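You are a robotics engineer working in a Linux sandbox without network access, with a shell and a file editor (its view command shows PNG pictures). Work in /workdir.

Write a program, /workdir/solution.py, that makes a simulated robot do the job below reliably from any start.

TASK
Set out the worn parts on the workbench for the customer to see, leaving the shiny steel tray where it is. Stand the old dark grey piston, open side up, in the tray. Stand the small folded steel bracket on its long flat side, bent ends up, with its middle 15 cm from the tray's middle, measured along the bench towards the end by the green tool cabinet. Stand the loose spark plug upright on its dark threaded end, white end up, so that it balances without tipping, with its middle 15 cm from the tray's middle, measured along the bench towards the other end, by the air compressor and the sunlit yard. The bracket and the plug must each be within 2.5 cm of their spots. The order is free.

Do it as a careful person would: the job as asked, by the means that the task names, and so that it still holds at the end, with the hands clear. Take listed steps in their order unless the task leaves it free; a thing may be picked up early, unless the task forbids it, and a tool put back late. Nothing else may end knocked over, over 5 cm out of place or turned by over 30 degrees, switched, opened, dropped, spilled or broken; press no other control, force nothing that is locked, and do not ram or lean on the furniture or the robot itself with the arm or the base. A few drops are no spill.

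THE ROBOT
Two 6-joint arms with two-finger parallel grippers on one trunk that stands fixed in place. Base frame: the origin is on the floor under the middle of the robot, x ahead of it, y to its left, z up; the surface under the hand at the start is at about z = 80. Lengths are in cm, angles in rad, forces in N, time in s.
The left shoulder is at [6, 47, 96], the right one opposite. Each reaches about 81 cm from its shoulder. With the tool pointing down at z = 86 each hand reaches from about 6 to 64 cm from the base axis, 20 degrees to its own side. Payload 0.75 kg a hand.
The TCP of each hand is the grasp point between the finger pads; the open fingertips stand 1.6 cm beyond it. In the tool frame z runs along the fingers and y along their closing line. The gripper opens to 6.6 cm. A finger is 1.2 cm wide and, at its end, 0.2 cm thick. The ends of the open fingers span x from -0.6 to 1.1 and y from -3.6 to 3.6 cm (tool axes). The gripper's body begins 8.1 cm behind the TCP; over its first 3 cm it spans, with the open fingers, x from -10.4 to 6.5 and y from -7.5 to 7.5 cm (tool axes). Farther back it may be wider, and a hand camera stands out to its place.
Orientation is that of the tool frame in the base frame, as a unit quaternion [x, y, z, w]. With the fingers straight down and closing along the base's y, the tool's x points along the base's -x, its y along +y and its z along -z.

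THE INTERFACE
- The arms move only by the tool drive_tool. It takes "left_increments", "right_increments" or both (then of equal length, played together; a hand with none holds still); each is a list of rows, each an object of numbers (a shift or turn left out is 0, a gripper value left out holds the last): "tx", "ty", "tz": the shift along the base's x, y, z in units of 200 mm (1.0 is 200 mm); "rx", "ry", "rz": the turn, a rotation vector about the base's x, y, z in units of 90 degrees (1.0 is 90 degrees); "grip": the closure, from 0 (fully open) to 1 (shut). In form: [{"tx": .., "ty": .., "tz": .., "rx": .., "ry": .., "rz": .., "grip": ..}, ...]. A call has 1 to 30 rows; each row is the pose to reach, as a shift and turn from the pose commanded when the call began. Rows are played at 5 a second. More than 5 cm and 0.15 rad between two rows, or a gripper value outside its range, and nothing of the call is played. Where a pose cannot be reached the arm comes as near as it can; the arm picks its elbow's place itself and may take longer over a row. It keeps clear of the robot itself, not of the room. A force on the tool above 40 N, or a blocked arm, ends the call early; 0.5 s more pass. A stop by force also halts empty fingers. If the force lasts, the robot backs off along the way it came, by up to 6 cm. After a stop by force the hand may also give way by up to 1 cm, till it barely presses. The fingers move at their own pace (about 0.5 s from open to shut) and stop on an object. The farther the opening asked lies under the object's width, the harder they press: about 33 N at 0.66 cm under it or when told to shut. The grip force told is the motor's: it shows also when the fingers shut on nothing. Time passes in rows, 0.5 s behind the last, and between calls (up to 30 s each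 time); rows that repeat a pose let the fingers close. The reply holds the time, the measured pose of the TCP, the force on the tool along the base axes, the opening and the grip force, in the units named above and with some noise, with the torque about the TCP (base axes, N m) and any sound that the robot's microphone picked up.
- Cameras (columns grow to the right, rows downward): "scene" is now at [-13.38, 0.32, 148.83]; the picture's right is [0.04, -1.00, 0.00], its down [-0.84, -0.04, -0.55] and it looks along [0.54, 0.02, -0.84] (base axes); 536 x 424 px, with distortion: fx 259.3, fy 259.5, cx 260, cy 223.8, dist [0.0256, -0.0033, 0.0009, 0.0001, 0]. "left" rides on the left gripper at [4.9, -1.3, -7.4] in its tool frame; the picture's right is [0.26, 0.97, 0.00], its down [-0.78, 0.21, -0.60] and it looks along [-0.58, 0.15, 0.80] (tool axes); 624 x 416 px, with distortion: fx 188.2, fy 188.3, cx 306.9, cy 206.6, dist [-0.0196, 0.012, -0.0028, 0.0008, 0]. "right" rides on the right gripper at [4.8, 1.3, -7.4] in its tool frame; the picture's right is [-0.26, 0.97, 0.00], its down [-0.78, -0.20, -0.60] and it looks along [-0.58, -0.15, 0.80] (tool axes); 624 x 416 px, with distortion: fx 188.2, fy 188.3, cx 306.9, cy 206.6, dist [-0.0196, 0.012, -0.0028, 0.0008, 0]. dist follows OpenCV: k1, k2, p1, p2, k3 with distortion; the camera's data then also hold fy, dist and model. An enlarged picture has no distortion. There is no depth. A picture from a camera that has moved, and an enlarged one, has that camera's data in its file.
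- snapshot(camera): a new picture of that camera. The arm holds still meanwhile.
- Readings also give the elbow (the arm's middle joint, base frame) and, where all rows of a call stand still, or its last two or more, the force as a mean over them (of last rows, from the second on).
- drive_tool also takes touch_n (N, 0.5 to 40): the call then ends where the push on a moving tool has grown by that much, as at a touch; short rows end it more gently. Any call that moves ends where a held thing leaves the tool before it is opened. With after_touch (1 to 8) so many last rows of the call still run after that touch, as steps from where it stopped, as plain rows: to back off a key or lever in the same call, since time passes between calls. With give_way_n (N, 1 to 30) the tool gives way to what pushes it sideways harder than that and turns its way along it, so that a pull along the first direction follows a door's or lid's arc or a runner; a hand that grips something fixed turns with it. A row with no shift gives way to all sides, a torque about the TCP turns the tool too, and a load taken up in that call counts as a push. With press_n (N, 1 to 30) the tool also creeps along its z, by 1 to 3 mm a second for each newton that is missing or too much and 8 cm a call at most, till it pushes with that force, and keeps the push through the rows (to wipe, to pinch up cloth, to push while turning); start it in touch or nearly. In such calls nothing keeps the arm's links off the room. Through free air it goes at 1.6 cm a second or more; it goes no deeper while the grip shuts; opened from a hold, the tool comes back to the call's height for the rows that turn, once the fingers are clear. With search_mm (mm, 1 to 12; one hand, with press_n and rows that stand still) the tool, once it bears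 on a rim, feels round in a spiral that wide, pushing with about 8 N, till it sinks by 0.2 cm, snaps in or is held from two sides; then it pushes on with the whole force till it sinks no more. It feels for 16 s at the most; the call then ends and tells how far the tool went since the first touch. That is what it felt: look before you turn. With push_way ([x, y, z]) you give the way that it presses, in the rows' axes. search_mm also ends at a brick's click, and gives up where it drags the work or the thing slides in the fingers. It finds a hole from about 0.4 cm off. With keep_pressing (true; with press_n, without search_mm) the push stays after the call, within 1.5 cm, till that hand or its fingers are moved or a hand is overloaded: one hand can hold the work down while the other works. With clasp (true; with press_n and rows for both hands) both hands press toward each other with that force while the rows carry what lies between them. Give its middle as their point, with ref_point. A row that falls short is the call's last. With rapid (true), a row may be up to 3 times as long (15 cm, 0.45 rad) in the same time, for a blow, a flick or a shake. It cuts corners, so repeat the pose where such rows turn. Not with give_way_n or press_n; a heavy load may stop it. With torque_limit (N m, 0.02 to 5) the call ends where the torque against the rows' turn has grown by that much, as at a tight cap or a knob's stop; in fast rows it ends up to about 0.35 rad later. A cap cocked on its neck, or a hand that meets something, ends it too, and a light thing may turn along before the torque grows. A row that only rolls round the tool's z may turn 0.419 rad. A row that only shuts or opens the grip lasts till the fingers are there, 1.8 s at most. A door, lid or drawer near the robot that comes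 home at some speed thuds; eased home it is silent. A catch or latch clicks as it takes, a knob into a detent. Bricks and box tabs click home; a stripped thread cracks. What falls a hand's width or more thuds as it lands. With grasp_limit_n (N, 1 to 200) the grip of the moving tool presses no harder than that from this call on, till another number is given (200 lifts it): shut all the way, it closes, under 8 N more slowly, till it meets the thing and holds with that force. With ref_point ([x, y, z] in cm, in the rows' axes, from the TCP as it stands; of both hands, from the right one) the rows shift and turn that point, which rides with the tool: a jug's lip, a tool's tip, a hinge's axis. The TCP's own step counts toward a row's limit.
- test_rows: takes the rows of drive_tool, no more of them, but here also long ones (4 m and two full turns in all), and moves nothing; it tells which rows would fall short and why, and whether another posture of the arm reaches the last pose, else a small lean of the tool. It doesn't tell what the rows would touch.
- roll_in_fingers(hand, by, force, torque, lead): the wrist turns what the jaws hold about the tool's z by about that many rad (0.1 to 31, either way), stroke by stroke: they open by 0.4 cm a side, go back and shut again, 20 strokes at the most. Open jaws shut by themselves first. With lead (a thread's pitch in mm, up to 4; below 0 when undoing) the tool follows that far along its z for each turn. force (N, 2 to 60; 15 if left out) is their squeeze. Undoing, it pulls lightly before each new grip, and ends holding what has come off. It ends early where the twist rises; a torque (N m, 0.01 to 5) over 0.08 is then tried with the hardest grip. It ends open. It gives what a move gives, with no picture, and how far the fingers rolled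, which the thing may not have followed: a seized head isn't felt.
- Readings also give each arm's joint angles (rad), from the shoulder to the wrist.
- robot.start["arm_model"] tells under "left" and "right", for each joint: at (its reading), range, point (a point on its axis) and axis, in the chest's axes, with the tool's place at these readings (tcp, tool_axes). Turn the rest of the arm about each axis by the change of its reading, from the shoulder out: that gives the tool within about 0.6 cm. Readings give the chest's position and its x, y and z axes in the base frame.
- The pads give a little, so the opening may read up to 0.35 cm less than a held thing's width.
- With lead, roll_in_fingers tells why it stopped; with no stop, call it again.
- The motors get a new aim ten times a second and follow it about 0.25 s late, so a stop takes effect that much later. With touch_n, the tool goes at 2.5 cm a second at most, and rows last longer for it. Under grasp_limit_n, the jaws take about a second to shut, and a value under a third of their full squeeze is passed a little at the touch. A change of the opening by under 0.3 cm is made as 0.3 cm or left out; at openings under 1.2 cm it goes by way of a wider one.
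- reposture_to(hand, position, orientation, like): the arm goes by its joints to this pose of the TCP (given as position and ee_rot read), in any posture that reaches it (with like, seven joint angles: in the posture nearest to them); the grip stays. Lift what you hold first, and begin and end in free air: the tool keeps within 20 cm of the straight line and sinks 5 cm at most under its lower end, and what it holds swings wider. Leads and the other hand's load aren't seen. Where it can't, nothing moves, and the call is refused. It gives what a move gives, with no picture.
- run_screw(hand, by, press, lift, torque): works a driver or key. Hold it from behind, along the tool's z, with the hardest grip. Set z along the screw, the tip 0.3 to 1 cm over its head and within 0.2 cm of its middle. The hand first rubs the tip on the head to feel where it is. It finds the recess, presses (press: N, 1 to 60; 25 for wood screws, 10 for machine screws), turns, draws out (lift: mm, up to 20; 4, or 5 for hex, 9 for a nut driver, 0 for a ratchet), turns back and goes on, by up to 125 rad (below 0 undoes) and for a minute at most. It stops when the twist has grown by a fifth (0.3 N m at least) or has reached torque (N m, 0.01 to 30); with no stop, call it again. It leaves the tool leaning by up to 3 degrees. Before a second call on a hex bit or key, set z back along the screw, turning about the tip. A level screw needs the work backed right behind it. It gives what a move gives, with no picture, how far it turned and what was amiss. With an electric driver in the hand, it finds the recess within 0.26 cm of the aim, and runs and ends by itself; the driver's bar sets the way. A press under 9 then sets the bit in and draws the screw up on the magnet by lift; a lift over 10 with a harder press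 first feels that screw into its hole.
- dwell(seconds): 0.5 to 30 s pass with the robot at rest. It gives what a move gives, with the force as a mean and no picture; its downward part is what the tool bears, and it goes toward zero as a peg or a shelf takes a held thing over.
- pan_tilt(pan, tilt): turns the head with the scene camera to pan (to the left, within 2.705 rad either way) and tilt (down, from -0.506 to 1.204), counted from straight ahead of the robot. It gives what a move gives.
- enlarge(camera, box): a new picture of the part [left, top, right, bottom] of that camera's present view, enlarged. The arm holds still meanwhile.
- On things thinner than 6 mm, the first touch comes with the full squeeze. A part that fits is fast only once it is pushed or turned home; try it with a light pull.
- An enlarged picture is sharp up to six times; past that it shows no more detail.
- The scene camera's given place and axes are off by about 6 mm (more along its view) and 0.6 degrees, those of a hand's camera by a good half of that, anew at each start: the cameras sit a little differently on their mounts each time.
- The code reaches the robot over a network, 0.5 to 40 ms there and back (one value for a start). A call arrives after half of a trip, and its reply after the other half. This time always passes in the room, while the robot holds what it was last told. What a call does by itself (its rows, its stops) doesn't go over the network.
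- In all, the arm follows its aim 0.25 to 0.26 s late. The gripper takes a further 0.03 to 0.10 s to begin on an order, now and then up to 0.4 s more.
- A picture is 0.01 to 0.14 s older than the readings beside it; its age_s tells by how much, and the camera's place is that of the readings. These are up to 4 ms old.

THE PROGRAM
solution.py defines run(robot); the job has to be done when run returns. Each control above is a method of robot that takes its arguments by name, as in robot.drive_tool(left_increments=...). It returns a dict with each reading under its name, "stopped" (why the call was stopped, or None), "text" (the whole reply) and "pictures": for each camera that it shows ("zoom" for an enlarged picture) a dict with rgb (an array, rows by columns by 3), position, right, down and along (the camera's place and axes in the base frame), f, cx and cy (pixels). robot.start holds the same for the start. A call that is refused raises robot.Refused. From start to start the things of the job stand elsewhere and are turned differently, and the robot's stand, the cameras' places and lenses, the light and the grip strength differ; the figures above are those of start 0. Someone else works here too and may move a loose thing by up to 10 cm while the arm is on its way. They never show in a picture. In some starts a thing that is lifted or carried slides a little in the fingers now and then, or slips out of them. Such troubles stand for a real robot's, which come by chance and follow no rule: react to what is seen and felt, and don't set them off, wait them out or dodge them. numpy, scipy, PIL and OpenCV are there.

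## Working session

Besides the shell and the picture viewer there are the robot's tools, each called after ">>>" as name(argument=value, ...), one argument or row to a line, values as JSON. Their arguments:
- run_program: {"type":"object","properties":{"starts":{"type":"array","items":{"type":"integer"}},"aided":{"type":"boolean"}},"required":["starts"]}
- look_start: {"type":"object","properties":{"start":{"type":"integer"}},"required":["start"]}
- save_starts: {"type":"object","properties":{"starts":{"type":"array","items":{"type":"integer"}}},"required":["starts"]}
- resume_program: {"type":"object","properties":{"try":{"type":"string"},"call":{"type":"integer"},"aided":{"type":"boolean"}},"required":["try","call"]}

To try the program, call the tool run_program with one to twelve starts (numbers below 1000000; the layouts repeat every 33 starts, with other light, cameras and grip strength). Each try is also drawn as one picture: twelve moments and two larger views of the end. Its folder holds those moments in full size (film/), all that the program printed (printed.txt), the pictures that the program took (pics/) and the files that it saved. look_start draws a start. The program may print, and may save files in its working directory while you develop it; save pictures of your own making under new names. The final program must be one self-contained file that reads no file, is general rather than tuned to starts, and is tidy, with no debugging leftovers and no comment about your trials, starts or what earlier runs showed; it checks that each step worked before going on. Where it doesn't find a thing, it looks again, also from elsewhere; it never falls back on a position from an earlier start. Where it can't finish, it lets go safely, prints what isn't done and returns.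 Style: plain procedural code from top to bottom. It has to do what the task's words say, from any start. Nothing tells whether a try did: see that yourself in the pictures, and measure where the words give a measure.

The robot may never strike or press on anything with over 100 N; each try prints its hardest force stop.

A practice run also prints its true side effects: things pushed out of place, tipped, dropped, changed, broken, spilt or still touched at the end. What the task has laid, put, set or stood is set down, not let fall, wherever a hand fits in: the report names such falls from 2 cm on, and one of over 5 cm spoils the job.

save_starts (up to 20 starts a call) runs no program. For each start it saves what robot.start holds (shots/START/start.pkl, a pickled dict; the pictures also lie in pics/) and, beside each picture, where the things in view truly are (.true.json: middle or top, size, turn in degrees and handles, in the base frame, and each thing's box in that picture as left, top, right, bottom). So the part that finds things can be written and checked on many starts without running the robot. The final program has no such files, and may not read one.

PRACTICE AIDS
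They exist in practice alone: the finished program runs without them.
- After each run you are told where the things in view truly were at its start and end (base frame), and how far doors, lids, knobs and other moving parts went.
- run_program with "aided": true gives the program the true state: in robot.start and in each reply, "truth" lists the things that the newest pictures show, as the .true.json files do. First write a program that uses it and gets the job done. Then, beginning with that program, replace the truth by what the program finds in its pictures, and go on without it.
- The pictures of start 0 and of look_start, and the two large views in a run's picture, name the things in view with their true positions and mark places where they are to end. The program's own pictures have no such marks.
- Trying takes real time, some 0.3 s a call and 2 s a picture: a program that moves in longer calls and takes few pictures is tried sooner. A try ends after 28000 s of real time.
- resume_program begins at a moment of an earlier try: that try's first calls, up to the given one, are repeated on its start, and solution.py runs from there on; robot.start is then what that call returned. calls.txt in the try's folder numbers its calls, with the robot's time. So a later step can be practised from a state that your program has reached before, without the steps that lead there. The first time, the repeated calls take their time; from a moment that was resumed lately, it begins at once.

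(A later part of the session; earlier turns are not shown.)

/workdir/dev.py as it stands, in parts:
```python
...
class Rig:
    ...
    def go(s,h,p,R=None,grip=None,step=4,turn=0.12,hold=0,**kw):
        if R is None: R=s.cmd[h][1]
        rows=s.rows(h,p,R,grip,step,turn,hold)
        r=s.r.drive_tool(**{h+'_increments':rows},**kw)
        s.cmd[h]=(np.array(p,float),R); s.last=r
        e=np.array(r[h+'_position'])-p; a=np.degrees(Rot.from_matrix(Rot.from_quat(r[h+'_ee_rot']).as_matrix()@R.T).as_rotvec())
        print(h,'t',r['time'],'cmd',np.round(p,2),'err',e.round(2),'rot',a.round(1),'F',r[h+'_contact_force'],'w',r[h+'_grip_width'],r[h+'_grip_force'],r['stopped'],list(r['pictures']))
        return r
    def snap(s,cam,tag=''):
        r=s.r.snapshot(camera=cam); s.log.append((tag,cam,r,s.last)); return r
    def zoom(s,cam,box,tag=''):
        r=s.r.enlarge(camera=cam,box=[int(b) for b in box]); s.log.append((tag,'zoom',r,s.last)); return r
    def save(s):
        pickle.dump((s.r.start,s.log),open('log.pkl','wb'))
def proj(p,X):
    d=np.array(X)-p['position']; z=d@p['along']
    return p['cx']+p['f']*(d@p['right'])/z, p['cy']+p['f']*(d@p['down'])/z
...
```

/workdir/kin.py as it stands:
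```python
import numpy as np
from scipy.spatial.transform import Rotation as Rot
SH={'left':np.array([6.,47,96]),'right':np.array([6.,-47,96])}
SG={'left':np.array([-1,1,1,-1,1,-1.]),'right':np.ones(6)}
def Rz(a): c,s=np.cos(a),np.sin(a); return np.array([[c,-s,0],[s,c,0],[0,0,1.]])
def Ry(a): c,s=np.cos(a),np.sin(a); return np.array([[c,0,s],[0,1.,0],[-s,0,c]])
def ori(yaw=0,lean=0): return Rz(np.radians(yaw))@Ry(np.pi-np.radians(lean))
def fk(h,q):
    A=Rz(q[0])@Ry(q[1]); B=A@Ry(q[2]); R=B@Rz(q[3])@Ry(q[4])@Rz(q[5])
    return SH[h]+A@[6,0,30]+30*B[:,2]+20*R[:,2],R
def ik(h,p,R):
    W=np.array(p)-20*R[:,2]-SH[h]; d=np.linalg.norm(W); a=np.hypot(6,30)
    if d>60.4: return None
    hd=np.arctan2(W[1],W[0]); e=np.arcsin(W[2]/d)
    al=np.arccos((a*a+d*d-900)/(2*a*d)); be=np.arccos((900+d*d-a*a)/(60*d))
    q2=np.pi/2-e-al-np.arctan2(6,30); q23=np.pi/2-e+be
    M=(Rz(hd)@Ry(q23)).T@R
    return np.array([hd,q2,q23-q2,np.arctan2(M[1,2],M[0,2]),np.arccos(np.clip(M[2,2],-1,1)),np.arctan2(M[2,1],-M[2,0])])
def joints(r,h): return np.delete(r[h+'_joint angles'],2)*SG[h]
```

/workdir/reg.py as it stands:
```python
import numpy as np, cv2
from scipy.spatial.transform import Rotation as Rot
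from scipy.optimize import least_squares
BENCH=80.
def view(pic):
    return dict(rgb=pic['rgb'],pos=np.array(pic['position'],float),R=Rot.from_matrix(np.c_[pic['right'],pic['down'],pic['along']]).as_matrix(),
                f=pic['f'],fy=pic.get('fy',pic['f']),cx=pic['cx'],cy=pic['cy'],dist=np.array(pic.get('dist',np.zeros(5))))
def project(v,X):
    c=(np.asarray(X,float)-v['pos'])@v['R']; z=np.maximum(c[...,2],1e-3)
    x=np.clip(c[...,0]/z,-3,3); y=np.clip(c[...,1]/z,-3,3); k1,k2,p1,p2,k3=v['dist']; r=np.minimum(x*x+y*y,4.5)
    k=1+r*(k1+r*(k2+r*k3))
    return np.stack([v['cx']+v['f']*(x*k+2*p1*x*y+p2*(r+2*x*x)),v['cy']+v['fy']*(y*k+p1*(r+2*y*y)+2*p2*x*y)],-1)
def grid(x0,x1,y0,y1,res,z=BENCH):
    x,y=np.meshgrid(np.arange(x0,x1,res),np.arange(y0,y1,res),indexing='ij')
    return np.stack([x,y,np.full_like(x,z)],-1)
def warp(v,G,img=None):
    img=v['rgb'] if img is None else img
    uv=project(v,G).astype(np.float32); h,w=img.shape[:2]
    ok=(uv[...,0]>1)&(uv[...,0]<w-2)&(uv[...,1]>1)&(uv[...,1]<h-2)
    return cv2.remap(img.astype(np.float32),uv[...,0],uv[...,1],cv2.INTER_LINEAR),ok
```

View /workdir/pics/z.png

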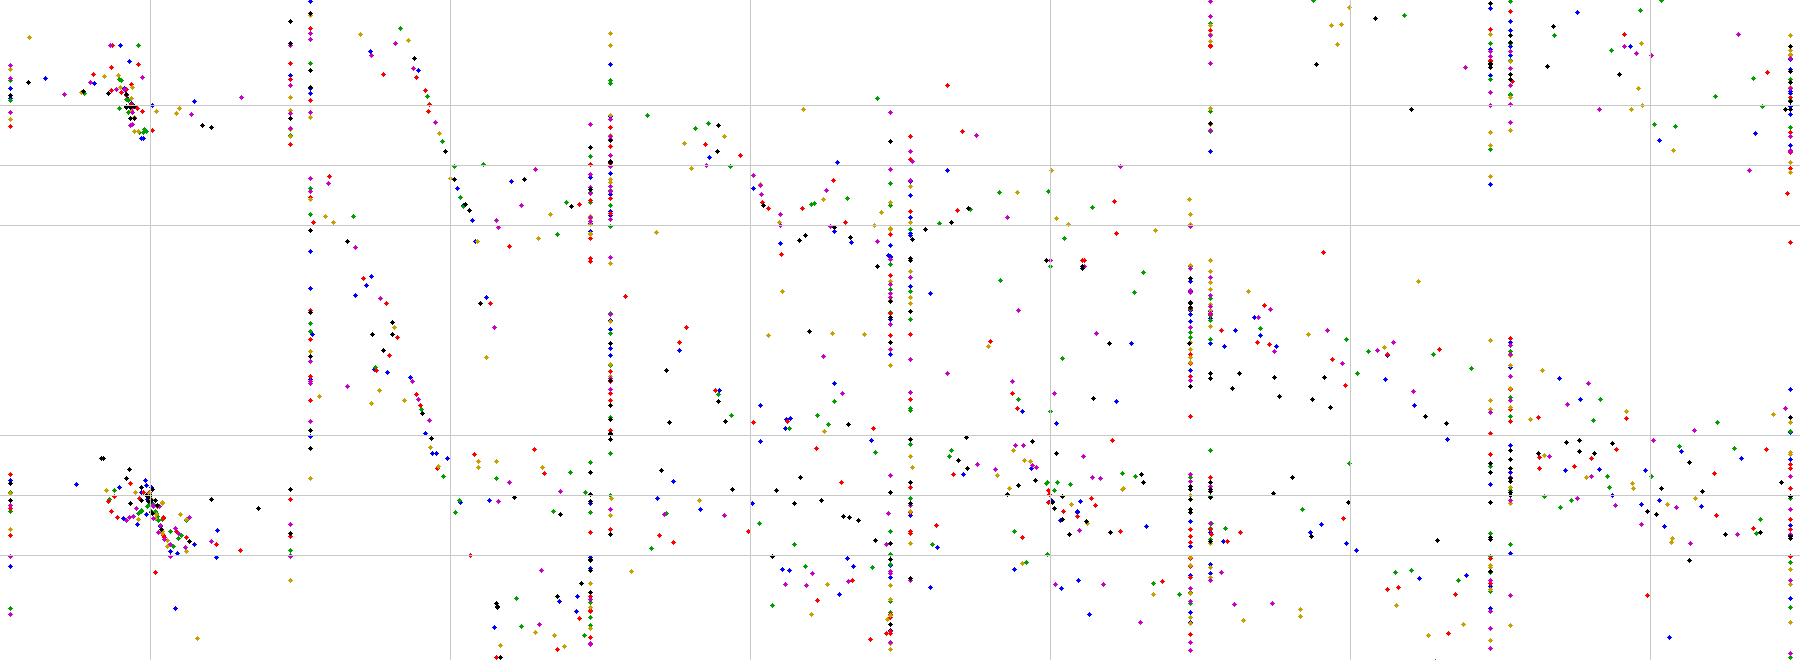

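```bash
cd /workdir; python3 - <<'E'
import pickle,glob,numpy as np,cv2
from kin import *
np.set_printoptions(precision=1,suppress=True,linewidth=190)
for d in sorted(glob.glob('runs/006_*'))[:3]:
    mv,tr=pickle.load(open(d+'/moves.pkl','rb'))
    for h,b,c,a,a2,F,T in mv[:5]:
        p,R=fk(h,c);p2,R2=fk(h,a2)
        print(h[0],'need',(c-b)*1000,'err',(a2-c)*1000,'mm',(p2-p)*10,np.degrees(Rot.from_matrix(R2@R.T).as_rotvec()),F,T)
st,log=pickle.load(open('runs/006_start0/log.pkl','rb'))
for tag,cam,r,last in log[10:16]:
    p,R=fk(cam,joints(last,cam)); print((p-last[cam+'_position'])*10,np.degrees(Rot.from_matrix(R@Rot.from_quat(last[cam+'_ee_rot']).as_matrix().T).as_rotvec()))
print(last['text'])
E
head -20 runs/006_start0/calls.txt
```

```text
l need [  620.1 -1015.8   771.7    -0.    229.7   968.2] err [ 14.9  12.8 -31.7 -17.   19.3   9.8] mm [ 2.3 -1.6  7.3] [-0.9  0.3  0.1] [7.8, -4.9, 4.6] [-0.04, -0.43, 0.04]
r need [-388.1 -696.8  639.7    3.    48.7 -735.2] err [-11.9  15.8 -22.7  12.    9.3  -9.8] mm [3.4 1.4 4.1] [ 0.6  0.3 -0. ] [8.9, 4.0, 5.3] [-0.04, -0.43, -0.08]
l need [ -14.9   18.1  416.7   17.  -437.2   -9.8] err [ 19.9 -22.1 -25.7 -17.   35.2  19.8] mm [-0.1  0.  11.2] [-1.1 -0.4  0.2] [-0.5, 1.4, 7.8] [0.23, 0.38, 0.0]
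l need [-602.7  716.1 -416.6 -500.6 -639.3  962.5] err [ 12.7  -2.1  -8.4 -11.4  41.3   8.5] mm [-1.5  3.2  2.3] [ 0.4  1.6 -0.4] [-6.6, 9.9, 0.2] [0.3, 0.28, -0.24]
l need [ -12.7   98.8   75.2 -113.2 -178.5  144.7] err [ 12.7  -9.8 -15.2 -11.8  40.5  12.3] mm [ 0.6 -0.4  8. ] [-0.6  1.  -0.6] [2.3, -0.5, 5.7] [0.25, 0.33, -0.21]
l need [ 596.1 -890.8  783.7   -0.    95.7  943.2] err [  4.9  10.8 -24.7 -17.   14.3   4.8] mm [ 1.4 -3.1  5.5] [-0.9  0.3 -0.1] [8.7, -4.8, 4.4] [-0.18, -0.34, 0.05]
r need [-578.1 -799.8  790.7    0.    -0.3 -926.2] err [-18.9  15.8 -19.7  14.    5.3 -16.8] mm [3.9 0.7 3.2] [ 0.7  0.3 -0. ] [10.1, 1.8, 4.7] [-0.02, -0.42, 0.01]
l need [  -5.9   20.1  409.7   17.  -432.2   -4.8] err [ 19.9 -23.1 -20.7 -17.   30.2  25.8] mm [-0.4  0.2  9.9] [-1.1 -0.5 -0.1] [-2.3, -0.6, 6.3] [0.1, 0.39, 0.03]
l need [-396.   991.5 -824.2 -504.3 -431.2 1092.8] err [ 14.    1.5  -6.8 -10.7  35.2   6.2] mm [-0.4  4.6  1. ] [ 0.1  1.5 -0.2] [-11.3, 9.4, 0.1] [-0.09, -0.38, 0.19]
l need [ -14.    72.6   71.7  -55.3 -153.5   92.2] err [14.  -4.6 -6.7 -9.7 38.5 10.8] mm [-0.5  4.1  4.1] [-0.1  1.3 -0.5] [1.4, -0.2, 5.3] [0.21, 0.28, -0.21]
l need [ 605.1 -938.8  831.7   -0.    90.7  952.2] err [ 16.9  10.8 -29.7 -16.   17.3  12.8] mm [ 2.3 -1.   7. ] [-0.9  0.2  0.1] [7.8, -4.0, 6.1] [-0.07, -0.33, 0.07]
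r need [-447.1 -931.8  649.7    2.   271.7 -795.2] err [ -0.9  15.8 -28.7  17.   10.3   1.2] mm [3.2 4.4 5.9] [1.  0.1 0. ] [9.1, 5.0, 7.1] [0.04, -0.45, -0.08]
l need [ -18.9   20.1  413.7   16.  -435.2  -12.8] err [ 19.9 -23.1 -24.7 -16.   34.2  21.8] mm [-0.1  0.3 11.1] [-1.1 -0.5  0.1] [-0.4, -0.9, 7.5] [0.12, 0.31, 0.03]
l need [-625.4  631.8 -308.  -507.3 -669.2  952.9] err [ 6.4 -8.8 -8.  -7.7 46.2  2.1] mm [-4.4  2.5  4.3] [ 0.4  1.6 -0.7] [-7.3, 11.0, -0.9] [0.24, 0.13, -0.19]
l need [  -6.4  113.5   77.4 -138.7 -190.7  173.6] err [  9.4 -15.5 -19.4   4.7  50.7  -0.6] mm [-0.8 -1.  10.1] [-0.4  0.9 -1. ] [1.3, -2.2, 6.0] [0.19, 0.22, -0.2]
[ 0.5 -0.2 -0.6] [0.1 0.  0. ]
[ 0.6 -0.2 -0.6] [ 0.   0.  -0.1]
[ 0.2 -0.4 -0.7] [ 0.1  0.1 -0.1]
[ 0.4 -0.1 -0.5] [ 0.1 -0.  -0.1]
[ 0.8  0.  -0.9] [ 0.1 -0.   0.1]
[ 0.5 -0.4 -0.1] [-0.   0.1  0.1]
time: 40.5
left_position: [51.02, 2.08, 85.67]
left_ee_rot: [0.367, 0.88, -0.123, 0.275]
left_contact_force: [2.9, -2.9, 5.9]
left_mean force: [2.6, -4.36, 5.59]
left_wrist_torque: [0.34, 0.27, -0.05]
left_grip_width: 6.6
left_grip_force: 0.1
left_joint angles: [0.777, 0.742, 0.0, 1.241, 0.044, 0.548, -0.042]
left_elbow: [23.61, 29.7, 114.1]
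right_position: [22.07, -41.9, 108.37]
right_ee_rot: [-0.173, 0.985, 0.007, -0.002]
right_contact_force: [3.3, 0.4, 1.1]
right_mean force: [2.84, 1.2, 0.38]
right_wrist_torque: [-0.01, -0.06, -0.03]
right_grip_width: 6.6
right_grip_force: 0.1
right_joint angles: [0.29, -0.625, 0.0, 2.044, 0.014, 1.726, -0.056]
right_elbow: [-6.21, -50.6, 123.8]
chest position: [0.0, -0.0, 96.0]
chest axes: [[1.0, 0.0, 0.0], [0.0, 1.0, 0.0], [0.0, 0.0, 1.0]]
head pan, tilt: [0.0, 0.88]
1 3.2 s drive_tool
2 4.2 s dwell
3 6.7 s drive_tool
4 7.7 s dwell
5 8.8 s pan_tilt
6 8.8 s snapshot
7 8.8 s enlarge
8 8.8 s enlarge
9 8.8 s enlarge
10 8.8 s enlarge
11 8.8 s enlarge
12 8.9 s enlarge
13 8.9 s enlarge
14 8.9 s enlarge
15 8.9 s enlarge
16 10.6 s drive_tool
17 11.6 s dwell
18 14.5 s drive_tool
19 15.6 s dwell
20 15.6 s snapshot
```

```bash
cd /workdir; cat >> kin.py <<'E'
def jac(h,q):
    p,R=fk(h,q); J=np.zeros((6,6))
    for j in range(6):
        d=np.zeros(6); d[j]=1e-5; p2,R2=fk(h,q+d); J[:3,j]=(p2-p)/1e-5/100; J[3:,j]=Rot.from_matrix(R2@R.T).as_rotvec()/1e-5
    return J
E
python3 - <<'E'
import pickle,glob,numpy as np,cv2
from kin import *
np.set_printoptions(precision=1,suppress=True,linewidth=190)
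mv,tr=pickle.load(open('runs/006_start0/moves.pkl','rb'))
for h,b,c,a,a2,F,T in mv[:44]:
    p,R=fk(h,c);p2,R2=fk(h,a2); tau=jac(h,a2).T@np.r_[F,T]
    print(h[0],'sgn',''.join('+' if x>0.02 else '-' if x<-0.02 else '0' for x in c-b),'err',((a2-c)*1000).round(),'tau',(tau*10).round(),'mm',((p2-p)*10).round(),np.degrees(Rot.from_matrix(R2@R.T).as_rotvec()))
E
```

```text
l sgn +-+0++ err [ 15.  13. -32. -17.  19.  10.] tau [ -4.  -1. -31.  -4. -22.  -0.] mm [ 2. -2.  7.] [-0.9  0.3  0.1]
r sgn --+0+- err [-12.  16. -23.  12.   9. -10.] tau [  1.  -1. -35.   1. -23.   1.] mm [3. 1. 4.] [ 0.6  0.3 -0. ]
l sgn 00+0-0 err [ 20. -22. -26. -17.  35.  20.] tau [  2.  -9. -16.   3.   6.  -0.] mm [-0.  0. 11.] [-1.1 -0.4  0.2]
l sgn -+---+ err [ 13.  -2.  -8. -11.  41.   8.] tau [-5.  7. 41.  6. 25.  1.] mm [-1.  3.  2.] [ 0.4  1.6 -0.4]
l sgn 0++--+ err [ 13. -10. -15. -12.  40.  12.] tau [  5. -21. -20.  -2.  -2.   0.] mm [ 1. -0.  8.] [-0.6  1.  -0.6]
l sgn 0++--+ err [ 13. -11. -11.  -9.  41.  12.] tau [  4. -22. -18.  -2.  -0.   0.] mm [-0. -0.  7.] [-0.6  1.1 -0.7]
l sgn 00-+0- err [ 12.  -4.   1. -19.  31.  18.] tau [-7. 15. 43.  5. 15. -0.] mm [-2.  3.  1.] [-0.1  1.5 -0.3]
l sgn +00+0- err [ 11.  16.  -4. -24.  34.  28.] tau [ 0. 22.  4.  1. -3. -0.] mm [-4.  3. -5.] [ 0.5  2.1 -0.7]
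l sgn -00--0 err [ 14.  -7. -13.  -1.  47.   4.] tau [  3. -19. -17.  -1.  -1.   1.] mm [-0.  2.  5.] [ 0.   1.4 -0.6]
l sgn 0-+--+ err [ 10.  19. -15.  -5.  41.   5.] tau [  3.   8. -39.  -4. -16.   1.] mm [-2.  1. -4.] [ 0.6  2.1 -0.7]
l sgn -0-++- err [ 14.  -9.  -1. -21.  37.  20.] tau [-3.  1. 34.  4. 18. -0.] mm [-2.  3.  4.] [-0.2  1.5 -0.4]
l sgn 00+--+ err [ 10. -13. -13.  -3.  43.   3.] tau [  7. -24. -23.  -3.  -4.  -0.] mm [-1. -1.  8.] [-0.5  1.1 -0.6]
l sgn 0--++- err [ 17.  27.  -8. -25.  36.  24.] tau [ 6. 34. 26.  6. -1. -0.] mm [-0.  3. -9.] [ 1.2  2.5 -0.5]
l sgn ++-+-- err [  3.  -4.   8. -34.   2.  32.] tau [-3.  4. 39. -1. 25. -0.] mm [-3.  0. -1.] [-0.4  0.8 -0.7]
l sgn 0+++-- err [  4.  -9.   0. -39.   9.  35.] tau [ -1. -37. -30.   0.  -9.   1.] mm [-1. -1.  5.] [-0.7  0.6 -0.5]
l sgn 0--++- err [  4.  34.  17. -30.  -3.  25.] tau [-7. 46. 28. -1.  5.  0.] mm [ -4.   1. -28.] [ 1.3  2.5 -0.7]
l sgn --+--+ err [ 11.  38. -15. -20.  33.  16.] tau [ 11.   6. -46.  -3. -31.   0.] mm [  0.   2. -17.] [ 1.4  2.5 -0.5]
l sgn 0++--+ err [ 11.  -3. -13. -21.  32.  18.] tau [  6. -31. -27.  -2.  -6.   1.] mm [1. 1. 5.] [-0.4  1.  -0.5]
l sgn 0--++- err [ 11.  40.  -5. -26.  26.  22.] tau [ 3. 47. 32.  5.  3. -0.] mm [ -1.   3. -21.] [ 1.6  2.7 -0.6]
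l sgn +-+++- err [ 14.  12. -18. -24.  15.  11.] tau [ -4.  10.  -5.  -5. -16.  -0.] mm [ 1. -2.  3.] [-1.2  0.8  0. ]
r sgn 0++0-0 err [-19. -22. -14.  14.  25. -24.] tau [  2.  -9. -14.   3.   7.   0.] mm [-1. -1.  8.] [ 0.9 -0.4  0.1]
r sgn ++---+ err [ -1. -10.  28.  -3. -12.   6.] tau [-21.  12.  49.   5.  36.   0.] mm [-2. -4. -3.] [-0.2  0.2  0.1]
r sgn 0++--+ err [  1. -12.  19.  -9. -13.  10.] tau [  3. -29. -24.  -4.  -4.   0.] mm [-1. -1.  2.] [ 0.4 -0.3  0.2]
r sgn 0--++- err [ -1.  27.  29.  -9. -19.   8.] tau [-5. 42. 28.  4.  3. -0.] mm [ -1.  -4. -24.] [-1.9  0.7  0.2]
r sgn -00++- err [  2.   6.   9.  -4. -15.   4.] tau [  1.  -8. -29.   3. -22.   0.] mm [-0.  0. -6.] [-0.4 -0.2 -0.2]
r sgn 0++0-- err [  2. -18.   9.  -1.  -6.   4.] tau [ -0. -21. -15.   4.   3.   0.] mm [-1.  1.  5.] [ 0.3 -0.7 -0.1]
r sgn 0+00-- err [  2. -19.  11.  -1.  -8.   4.] tau [ -1. -23. -18.   3.   2.   1.] mm [-1.  1.  5.] [ 0.3 -0.8 -0.2]
r sgn 0+-0+0 err [ -1. -17.  23.   4. -13.  -1.] tau [ 9. 13. 52. -3. 30.  0.] mm [-2. -1.  2.] [ 0.4 -0.2 -0.3]
r sgn 0-+000 err [ 0. 20. 13. -1. -8. -2.] tau [-10.   4. -50.   1. -38.  -0.] mm [ -4.  -3. -12.] [-0.9  1.1  0. ]
r sgn 000000 err [ 2.  7. 17. -4. -5.  4.] tau [ -6.   5. -16.  -2. -13.   0.] mm [-4. -3. -7.] [-1.   0.8 -0.1]
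r sgn 00-0+0 err [  1.   7.  24.  -3. -14.  -0.] tau [ 2. 23. 27. -7.  5.  0.] mm [-5. -3. -9.] [-0.8  0.7 -0.1]
r sgn +-0-00 err [-6. 21. 15.  3. -9. -5.] tau [-13.   2. -48.   3. -35.   0.] mm [ -3.  -4. -12.] [-0.7  1.3 -0.3]
r sgn -00+0+ err [ 2. 10. 13. -5. -6. -2.] tau [ -1.  -2. -33.   4. -21.  -0.] mm [-3. -3. -7.] [-0.8  0.6  0.2]
r sgn 0--0++ err [ -3.  19.  24.  -3. -12.  -7.] tau [ 2. 30. 16. -5. -9.  0.] mm [ -2.  -3. -14.] [-1.   1.4 -0. ]
r sgn --++-- err [ -6.  34. -12. -13.  29.  18.] tau [-22.  20. -23.   5. -21.  -1.] mm [ -2.  -0. -12.] [0.5 2.6 0.9]
r sgn 0+++-- err [ -6.  -3. -11. -20.  27.  21.] tau [ -4. -24. -23.   8.   4.  -0.] mm [-1. -0.  5.] [0.6 0.5 1. ]
r sgn 0+0+-- err [ -6.  -1. -13. -21.  25.  23.] tau [ -8. -23. -19.   6.   5.  -1.] mm [-0. -0.  4.] [0.7 0.5 0.8]
r sgn 0-+0-- err [-10.  35. -12. -20.  30.  16.] tau [-25.  22. -27.   9. -22.   0.] mm [ -3.  -1. -11.] [0.7 2.3 0.9]
r sgn +-00-+ err [ -8.  33.  -1. -14.  25.   6.] tau [-10.  35.   7.  -5. -13.  -1.] mm [ -5.  -1. -14.] [0.4 2.3 0.9]
r sgn 00-00- err [ -5.  -1.   2. -16.  19.  19.] tau [ 23.  -4.  33. -10.  17.   2.] mm [-4. -1.  0.] [0.5 1.1 0.6]
r sgn 00+++- err [ -5.  -1. -17. -29.  15.  25.] tau [ -4. -21. -19.   6.  -1.  -1.] mm [ 1. -1.  4.] [0.1 0.2 0.9]
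r sgn 00---+ err [ -4.  20.  -2. -15.  27.  18.] tau [ 12.  19.  29. -10.   8.   1.] mm [-5.  1. -7.] [0.8 2.  1. ]
r sgn +-00-0 err [-10.  36. -12. -12.  31.   7.] tau [-22.  19. -27.  10. -20.   1.] mm [ -2.  -1. -12.] [0.8 2.  0.9]
r sgn 0---0+ err [-9. 41. -1.  2. 23. -5.] tau [  0.  45.  31. -11.  -9.   1.] mm [ -2.  -2. -17.] [0.5 2.5 0.6]
```

```bash
cd /workdir; cat >> reg.py <<'E'

CELL=0.1
AREA=grid(16,84,-52,46,CELL)
def blur(a,s): return cv2.GaussianBlur(a,(0,0),s)
def wood(rgb):
    """pixels that look like the bench"""
    c=np.log(blur(rgb.astype(np.float32),1.0)+6); warm=c[...,0]-c[...,2]; g=c.mean(2)
    top=np.percentile(warm,75); sel=warm>top; level=np.median(g[sel]); top=np.median(warm[sel])
    return (warm>0.45*top)&(g>level-0.9)&(g<level+0.5)
def texture(rgb,ok,fine=1.2,wide=7):
    w=ok.astype(np.float32); g=np.log(rgb.mean(2)+6)
    mean=lambda a,s:blur(a*w,s)/(blur(w,s)+1e-3)
    t=mean(g,fine)-mean(g,wide)
    along=cv2.GaussianBlur(t*w,(0,1),15)/(cv2.GaussianBlur(w,(0,1),15)+1e-3)
    t=t-0.6*along
    return np.clip(t/np.sqrt(mean(t*t,10)+2e-5),-2.5,2.5)*w
def make_map(views):
    acc=0;ws=0
    for v in views:
        im,ok=warp(v,AREA); w=cv2.distanceTransform(np.pad(ok,1).astype(np.uint8),cv2.DIST_L2,3)[1:-1,1:-1,None]; acc=acc+im*w; ws=ws+w
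    rgb=acc/np.maximum(ws,1e-6); ok=cv2.erode(wood(rgb).astype(np.uint8),np.ones((5,5)))>0
    return rgb,texture(rgb,ok)
def moved(v,x,pivot):
    Q=Rot.from_rotvec(x[3:]).as_matrix()
    return dict(v,R=Q@v['R'],pos=pivot+Q@(v['pos']-pivot)+x[:3])
def matches(v,mask,tex,reach,half=20,stride=14):
    c=((v['pos'][:2]-AREA[0,0,:2])/CELL).astype(int); n=380
    a0,b0=max(c[0]-n,0),max(c[1]-n,0); G=AREA[a0:c[0]+n,b0:c[1]+n]; T=tex[a0:c[0]+n,b0:c[1]+n]
    im,ok=warp(v,G); ok&=warp(v,G,mask)[0]>0.99
    d=np.linalg.norm(G-v['pos'],axis=2); foot=d*d/(v['pos'][2]-BENCH)/v['f']
    ok&=(foot<0.45)&((G-v['pos'])@v['R'][:,2]>0.3*d)
    t=texture(im,ok); fill=cv2.blur(ok.astype(np.float32),(2*half+1,)*2); T=np.pad(T,reach); out=[]
    for i in range(half,len(G)-half,stride):
        for j in range(half,G.shape[1]-half,stride):
            if fill[i,j]<0.6: continue
            p=t[i-half:i+half+1,j-half:j+half+1]; W=T[i-half:i+half+1+2*reach,j-half:j+half+1+2*reach]
            s=cv2.matchTemplate(W,p,cv2.TM_CCORR)/(np.sum(p*p)+1e-6)
            a,b=np.unravel_index(s.argmax(),s.shape)
            if 0<a<2*reach and 0<b<2*reach and s[a,b]>0.3:
                sub=lambda m:0.5*(m[0]-m[2])/(m[0]-2*m[1]+m[2])
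                out.append(np.r_[G[i,j],G[i,j]+CELL*np.array([a-reach+sub(s[a-1:a+2,b]),b-reach+sub(s[a,b-1:b+2]),0]),s[a,b]])
    return np.array(out).reshape(-1,7)
def register(v,tex,pivot,x0=None,verbose=False):
    mask=cv2.erode(wood(v['rgb']).astype(np.uint8),np.ones((5,5))).astype(np.float32)
    x=np.zeros(6) if x0 is None else x0.copy(); prior=np.array([.7,.7,.7,.06,.06,.06]); rng=np.random.default_rng(0)
    for reach in (40,12,5):
        w=moved(v,x,pivot); m=matches(w,mask,tex,reach)
        if len(m)<10: return None,0,0
        rays=(m[:,:3]-w['pos'])@w['R']
        def miss(x,i=slice(None)):
            u=moved(v,x,pivot); d=rays[i]@u['R'].T
            return (u['pos']+d*((BENCH-u['pos'][2])/np.minimum(d[:,2],-1e-3))[:,None]-m[i,3:6])[:,:2]
        if reach==40:
            e=miss(x); J=np.stack([(miss(x+d)-e)/1e-4 for d in np.eye(6)*1e-4],2); best=0; xb=x
            for _ in range(300):
                i=rng.choice(len(m),3,replace=False); A=J[i].reshape(-1,6)/0.15
                dx=np.linalg.solve(A.T@A+np.diag(prior**-2),-A.T@e[i].ravel()/0.15)
                n=np.sum(np.linalg.norm(miss(x+dx),axis=1)<0.4)
                if n>best: best,xb=n,x+dx
            x=xb
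        s=0.2 if reach==40 else 0.1
        for _ in range(8):
            e=miss(x); J=np.stack([(miss(x+d)-e)/1e-4 for d in np.eye(6)*1e-4],2)
            wt=1/(1+(e*e).sum(1)/(2*s)**2)/s/2; A=(J*wt[:,None,None]).reshape(-1,6); H=A.T@A+np.diag(prior**-2)
            x=x-np.linalg.solve(H,A.T@(e*wt[:,None]).ravel()+x/prior**2)
        e=np.linalg.norm(miss(x),axis=1)
        if verbose: print('   ',reach,len(m),(e<0.2).sum(),np.median(e).round(3),x[:3].round(2),np.degrees(x[3:]).round(2))
    return x,(int((e<0.15).sum()),len(m),round(float(np.median(m[:,6])),2)),np.sqrt(np.diag(np.linalg.inv(H)))
E
cat > t_reg.py <<'E'
import pickle,sys,time
from reg import *
import kin
np.set_printoptions(precision=2,suppress=True,linewidth=190)
for d in sys.argv[1:]:
    st,log=pickle.load(open(d+'/log.pkl','rb'))
    rgb,tex=make_map([view(r['pictures']['zoom']) for tag,cam,r,last in log if tag=='map'])
    cv2.imwrite('pics/z.png',np.hstack([rgb[::-1,::-1,::-1],(128+50*tex)[::-1,::-1,None].repeat(3,2)]).astype(np.uint8))
    res=[]
    for tag,cam,r,last in log:
        if cam in('left','right'):
            t=time.time(); v=view(r['pictures'][cam]); p=np.array(last[cam+'_position']); R=Rot.from_quat(last[cam+'_ee_rot']).as_matrix()
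            x,n,sd=register(v,tex,p)
            if x is None: print(tag,'fail'); continue
            res.append((tag,cam,kin.joints(last,cam),x,n,sd))
            print(cam[0],tag,x[:3],np.degrees(x[3:]),'tool',R.T@x[:3],np.degrees(R.T@x[3:]),n,'sd',sd[:3].max().round(2),np.degrees(sd[3:]).max().round(2),round(time.time()-t,1))
    pickle.dump(res,open(d+'/reg.pkl','wb'))
E
python3 t_reg.py runs/006_start0 runs/006_start3
```

```text
l 0_12 [-1.05  0.5   0.48] [-3.13 -1.42  0.17] tool [ 0.21 -1.06 -0.64] [-1.3  -3.12  0.64] (310, 331, 0.88) sd 0.04 0.09 0.9
l 0_7 [-0.91  0.58  0.47] [-2.71 -1.74  0.58] tool [ 0.26 -0.92 -0.68] [-1.79 -2.71  0.44] (232, 256, 0.88) sd 0.03 0.1 0.6
l 0_4 [-0.82  0.64  0.44] [-2.29 -1.9   0.8 ] tool [ 0.33 -0.83 -0.69] [-2.04 -2.28  0.32] (186, 204, 0.85) sd 0.03 0.12 0.6
l 0_j [-0.83  0.6   0.44] [-2.41 -1.78  0.74] tool [ 0.31 -0.85 -0.65] [-1.89 -2.42  0.33] (188, 212, 0.88) sd 0.03 0.12 0.5
l 1_9 [-1.23  1.26  0.59] [-2.38 -1.12 -0.84] tool [ 1.11 -0.01 -1.49] [ 1.2  -2.48  0.23] (312, 329, 0.88) sd 0.03 0.07 0.8
l 1_4 [-1.18  1.25  0.62] [-2.24 -1.2  -0.58] tool [ 1.05  0.02 -1.5 ] [ 0.94 -2.43  0.09] (205, 229, 0.86) sd 0.03 0.1 0.7
l 2_12 [-0.98  0.85  0.7 ] [-3.01 -1.49 -0.  ] tool [ 0.47 -0.85 -1.11] [-0.74 -3.22  0.64] (293, 330, 0.86) sd 0.03 0.08 0.8
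l 2_7 [-0.86  0.96  0.69] [-2.7  -1.67  0.38] tool [ 0.5  -0.7  -1.18] [-1.17 -2.94  0.43] (233, 269, 0.88) sd 0.03 0.1 0.7
r 4_12 [-0.77  1.56 -0.53] [ 2.66  1.15 -0.54] tool [0.58 1.71 0.24] [-2.05  0.42  2.08] (343, 384, 0.92) sd 0.03 0.07 0.8
r 4_7 [-0.77  1.46 -0.51] [ 2.63  1.3  -0.72] tool [0.6  1.61 0.21] [-1.93  0.57  2.25] (247, 285, 0.9) sd 0.03 0.09 0.7
r 5_12 [-1.11  1.67 -0.97] [ 1.65 -0.48 -2.08] tool [0.49 1.67 1.38] [-2.46 -0.46  0.99] (550, 586, 0.92) sd 0.02 0.04 1.1
r 5_7 [-1.08  1.66 -0.96] [ 1.54 -0.57 -2.25] tool [0.48 1.65 1.38] [-2.44 -0.58  1.21] (409, 431, 0.92) sd 0.02 0.06 1.1
r 5_4 [-1.07  1.62 -0.95] [ 1.4  -0.66 -2.35] tool [0.48 1.61 1.36] [-2.37 -0.67  1.37] (303, 324, 0.93) sd 0.02 0.08 0.8
r 5_j [-1.1   1.63 -0.95] [ 1.26 -0.76 -2.4 ] tool [0.51 1.58 1.42] [-2.36 -0.7   1.37] (276, 301, 0.91) sd 0.02 0.09 0.7
r 6_14 [0.02 1.61 0.16] [ 1.24  0.45 -3.3 ] tool [-0.89  0.51  1.24] [ 2.39 -1.17  2.36] (156, 162, 0.92) sd 0.08 0.19 0.6
r 6_9 [0.03 1.59 0.12] [ 0.92  0.71 -3.36] tool [-0.84  0.49  1.26] [ 2.44 -0.68  2.5 ] (137, 140, 0.92) sd 0.06 0.19 0.5
r 6_6 [-0.01  1.57  0.04] [ 0.58  0.72 -3.4 ] tool [-0.76  0.53  1.27] [ 2.53 -0.35  2.43] (135, 136, 0.93) sd 0.04 0.17 0.6
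r 6_j [0.02 1.54 0.03] [ 0.6   0.62 -3.44] tool [-0.78  0.51  1.22] [ 2.49 -0.45  2.48] (136, 138, 0.93) sd 0.04 0.17 0.6
l 0_12 [ 0.63  0.39 -0.12] [ 1.    0.45 -1.48] tool [ 0.39  0.63 -0.1 ] [1.13 1.03 1.03] (298, 332, 0.87) sd 0.04 0.09 0.7
l 0_7 [ 0.6   0.32 -0.15] [ 0.72  0.56 -1.58] tool [ 0.35  0.6  -0.05] [1.3  0.74 1.06] (215, 234, 0.87) sd 0.03 0.11 0.6
l 0_4 [ 0.59  0.24 -0.19] [ 0.53  0.6  -1.65] tool [0.31 0.59 0.03] [1.36 0.55 1.09] (153, 172, 0.83) sd 0.04 0.14 0.5
l 0_j [ 0.59  0.29 -0.2 ] [ 0.63  0.68 -1.67] tool [0.36 0.58 0.02] [1.44 0.6  1.1 ] (149, 175, 0.83) sd 0.04 0.14 0.5
l 1_9 [ 1.56  0.03 -0.23] [ 1.06  0.54 -1.38] tool [-0.76  1.14  0.78] [0.49 1.15 1.32] (258, 317, 0.86) sd 0.03 0.09 0.7
l 1_4 [ 1.55 -0.03 -0.31] [ 0.93  0.61 -1.58] tool [-0.73  1.09  0.89] [0.74 1.11 1.4 ] (177, 226, 0.85) sd 0.03 0.11 0.7
l 2_12 [ 0.74  0.24 -0.38] [ 1.51 -0.14 -1.4 ] tool [0.29 0.78 0.24] [0.43 1.5  1.35] (325, 351, 0.9) sd 0.04 0.09 0.7
l 2_7 [ 0.68  0.19 -0.44] [ 1.42 -0.04 -1.49] tool [0.3  0.71 0.31] [0.63 1.42 1.36] (226, 260, 0.89) sd 0.04 0.12 0.7
l 3_7 [ 1.76 -0.05 -0.44] [ 1.51  0.2  -1.19] tool [-0.73  1.12  1.23] [0.03 1.15 1.56] (163, 164, 0.91) sd 0.06 0.15 0.7
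r 4_12 [ 0.71 -1.    0.37] [-0.67  2.63 -1.17] tool [-0.55 -1.15 -0.06] [0.62 2.71 0.99] (484, 527, 0.94) sd 0.03 0.06 0.9
r 4_7 [ 0.9  -1.04  0.36] [-0.77  2.38 -1.63] tool [-0.69 -1.24  0.04] [1.04 2.48 1.29] (323, 367, 0.93) sd 0.03 0.07 0.7
r 5_12 [ 1.08 -0.3   1.99] [3.65 2.76 1.02] tool [ 0.05 -0.29 -2.27] [-2.65  2.78 -2.68] (691, 726, 0.92) sd 0.02 0.05 1.1
r 5_7 [ 1.13 -0.2   1.91] [3.63 2.85 0.55] tool [-0.04 -0.17 -2.22] [-2.87  2.9  -2.23] (538, 562, 0.92) sd 0.02 0.07 0.9
r 5_4 [ 1.18 -0.13  1.86] [3.61 2.88 0.25] tool [-0.11 -0.1  -2.21] [-3.01  2.93 -1.96] (399, 429, 0.91) sd 0.02 0.08 0.9
r 5_j [ 1.22 -0.1   1.88] [3.69 3.   0.17] tool [-0.1  -0.08 -2.24] [-3.01  3.09 -2.01] (344, 370, 0.91) sd 0.03 0.1 0.9
r 6_14 [ 1.86 -1.73  1.51] [ 2.99 -0.74 -0.36] tool [-0.83 -2.25 -1.72] [ 0.06 -3.08  0.34] (106, 112, 0.92) sd 0.11 0.27 0.7
r 6_9 [ 2.02 -1.71  1.44] [ 2.91 -0.76 -0.72] tool [-0.79 -2.44 -1.58] [ 0.48 -3.01  0.52] (102, 112, 0.92) sd 0.09 0.27 0.7
r 6_6 [ 0.46 -0.89 -0.91] [-2.6  -0.79 -2.44] tool [ 1.12 -0.74 -0.15] [ 2.93  2.18 -0.15] (9, 12, 0.42) sd 0.4 1.45 0.6
6_j fail
```

View /workdir/pics/z.png

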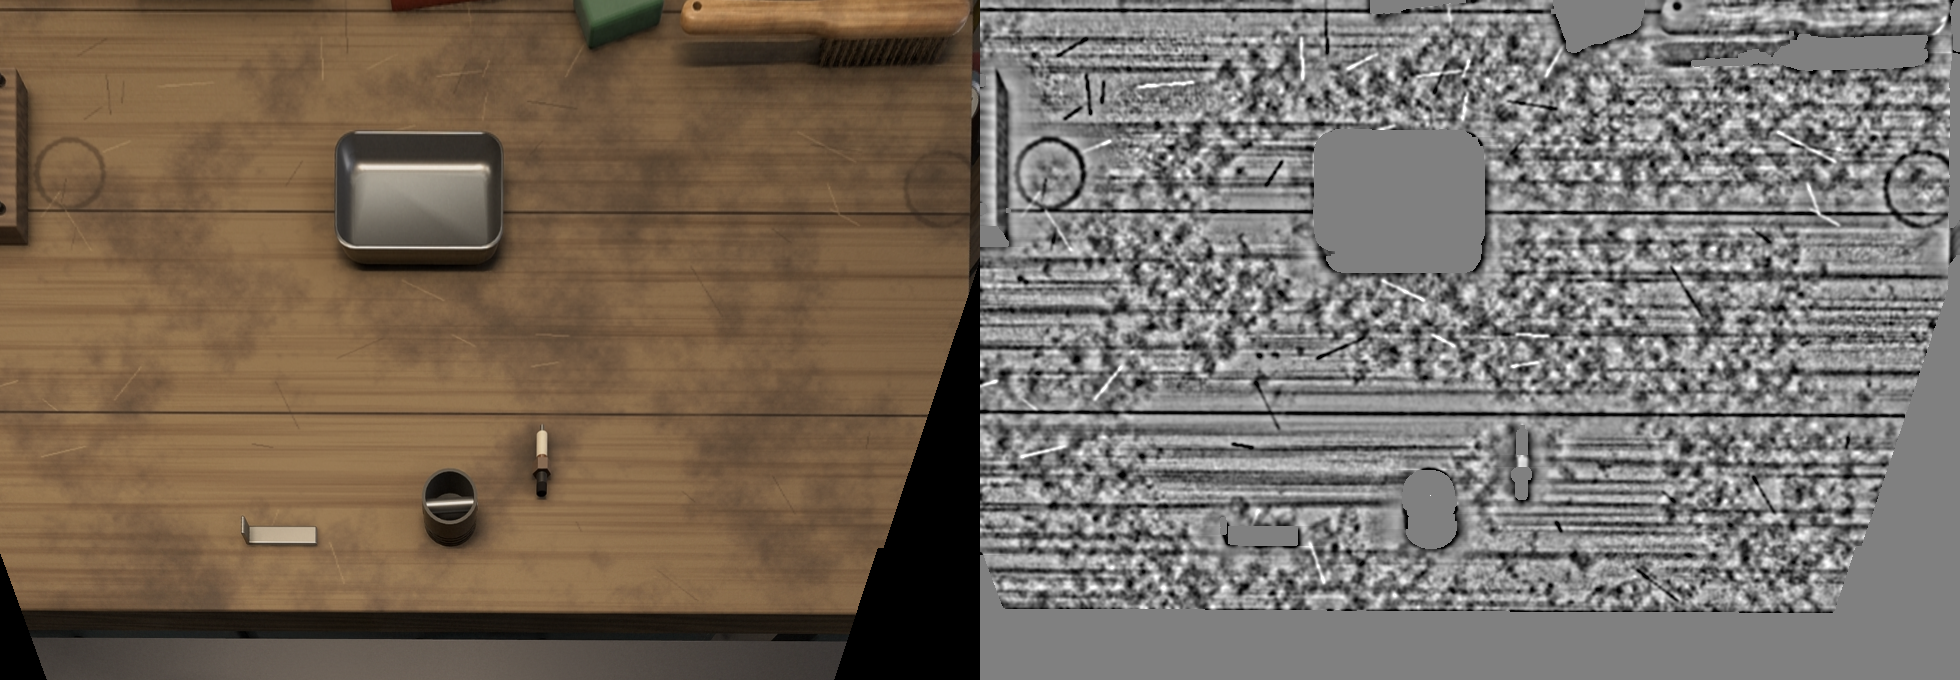

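```bash
cd /workdir; cat > solution.py <<'E'
import sys; sys.path.insert(0,'/workdir')
from dev import Rig, proj, pickle
from kin import *
import reg
def run(robot):
    g=Rig(robot)
    tr={t['name']:t for t in robot.start['truth']}
    g.go('left',[22,42,108],ori(-20)); g.go('right',[22,-42,108],ori(20))
    g.last=robot.pan_tilt(pan=0,tilt=0.88)
    r=g.snap('scene','wide'); p=r['pictures']['scene']; k=p['f']/260
    tr.update({t['name']:t for t in r['truth']})
    for x,ys in ((30,(-24,2,28)),(48,(-28,0,28)),(68,(-30,0,30))):
        for y in ys:
            u,v=proj(p,[x,y,80]); g.zoom('scene',[u-60*k,v-47*k,u+60*k,v+47*k],'map')
    P,B,S,T=[np.array(tr[n]['centre']) for n in('old piston','steel bracket','old spark plug','parts tray')]
    for n,X in zip(('piston','bracket','plug','tray'),(P,B,S,T)):
        u,v=proj(p,X); g.zoom('scene',[u-44,v-35,u+44,v+35],n)
    def zoomat(h,X,w,tag):
        v=reg.view(g.snap(h,tag)['pictures'][h]); u,vv=reg.project(v,X); u=np.clip(u,w,623-w); vv=np.clip(vv,w*2/3,415-w*2/3)
        g.zoom(h,[u-w,vv-w*2/3,u+w,vv+w*2/3],tag+'_z')
    for h,X,yaw,tag in(('right',S,0,'hplug'),('left',B,-90,'hbracket')):
        g.go(h,X+[0,0,16],ori(yaw,0)); g.go(h,X+[0,0,7],ori(yaw,0),hold=2); zoomat(h,X,90,tag)
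        if h=='right':
            g.go(h,X+[0,0,7],ori(90,0),hold=2); zoomat(h,X,90,tag)
        g.go(h,[32,-28 if h=='right' else 28,95],ori(0,0),hold=2)
        for gr in(0,0.3,0.6,1):
            g.go(h,g.cmd[h][0],grip=gr,hold=5); g.zoom(h,[207,110,414,248],'tips%g'%gr)
        g.go(h,[22,-42 if h=='right' else 42,108],ori(0),grip=0)
    g.save(); pickle.dump((None,tr),open('moves.pkl','wb'))
E
```

```text
(no output)
```

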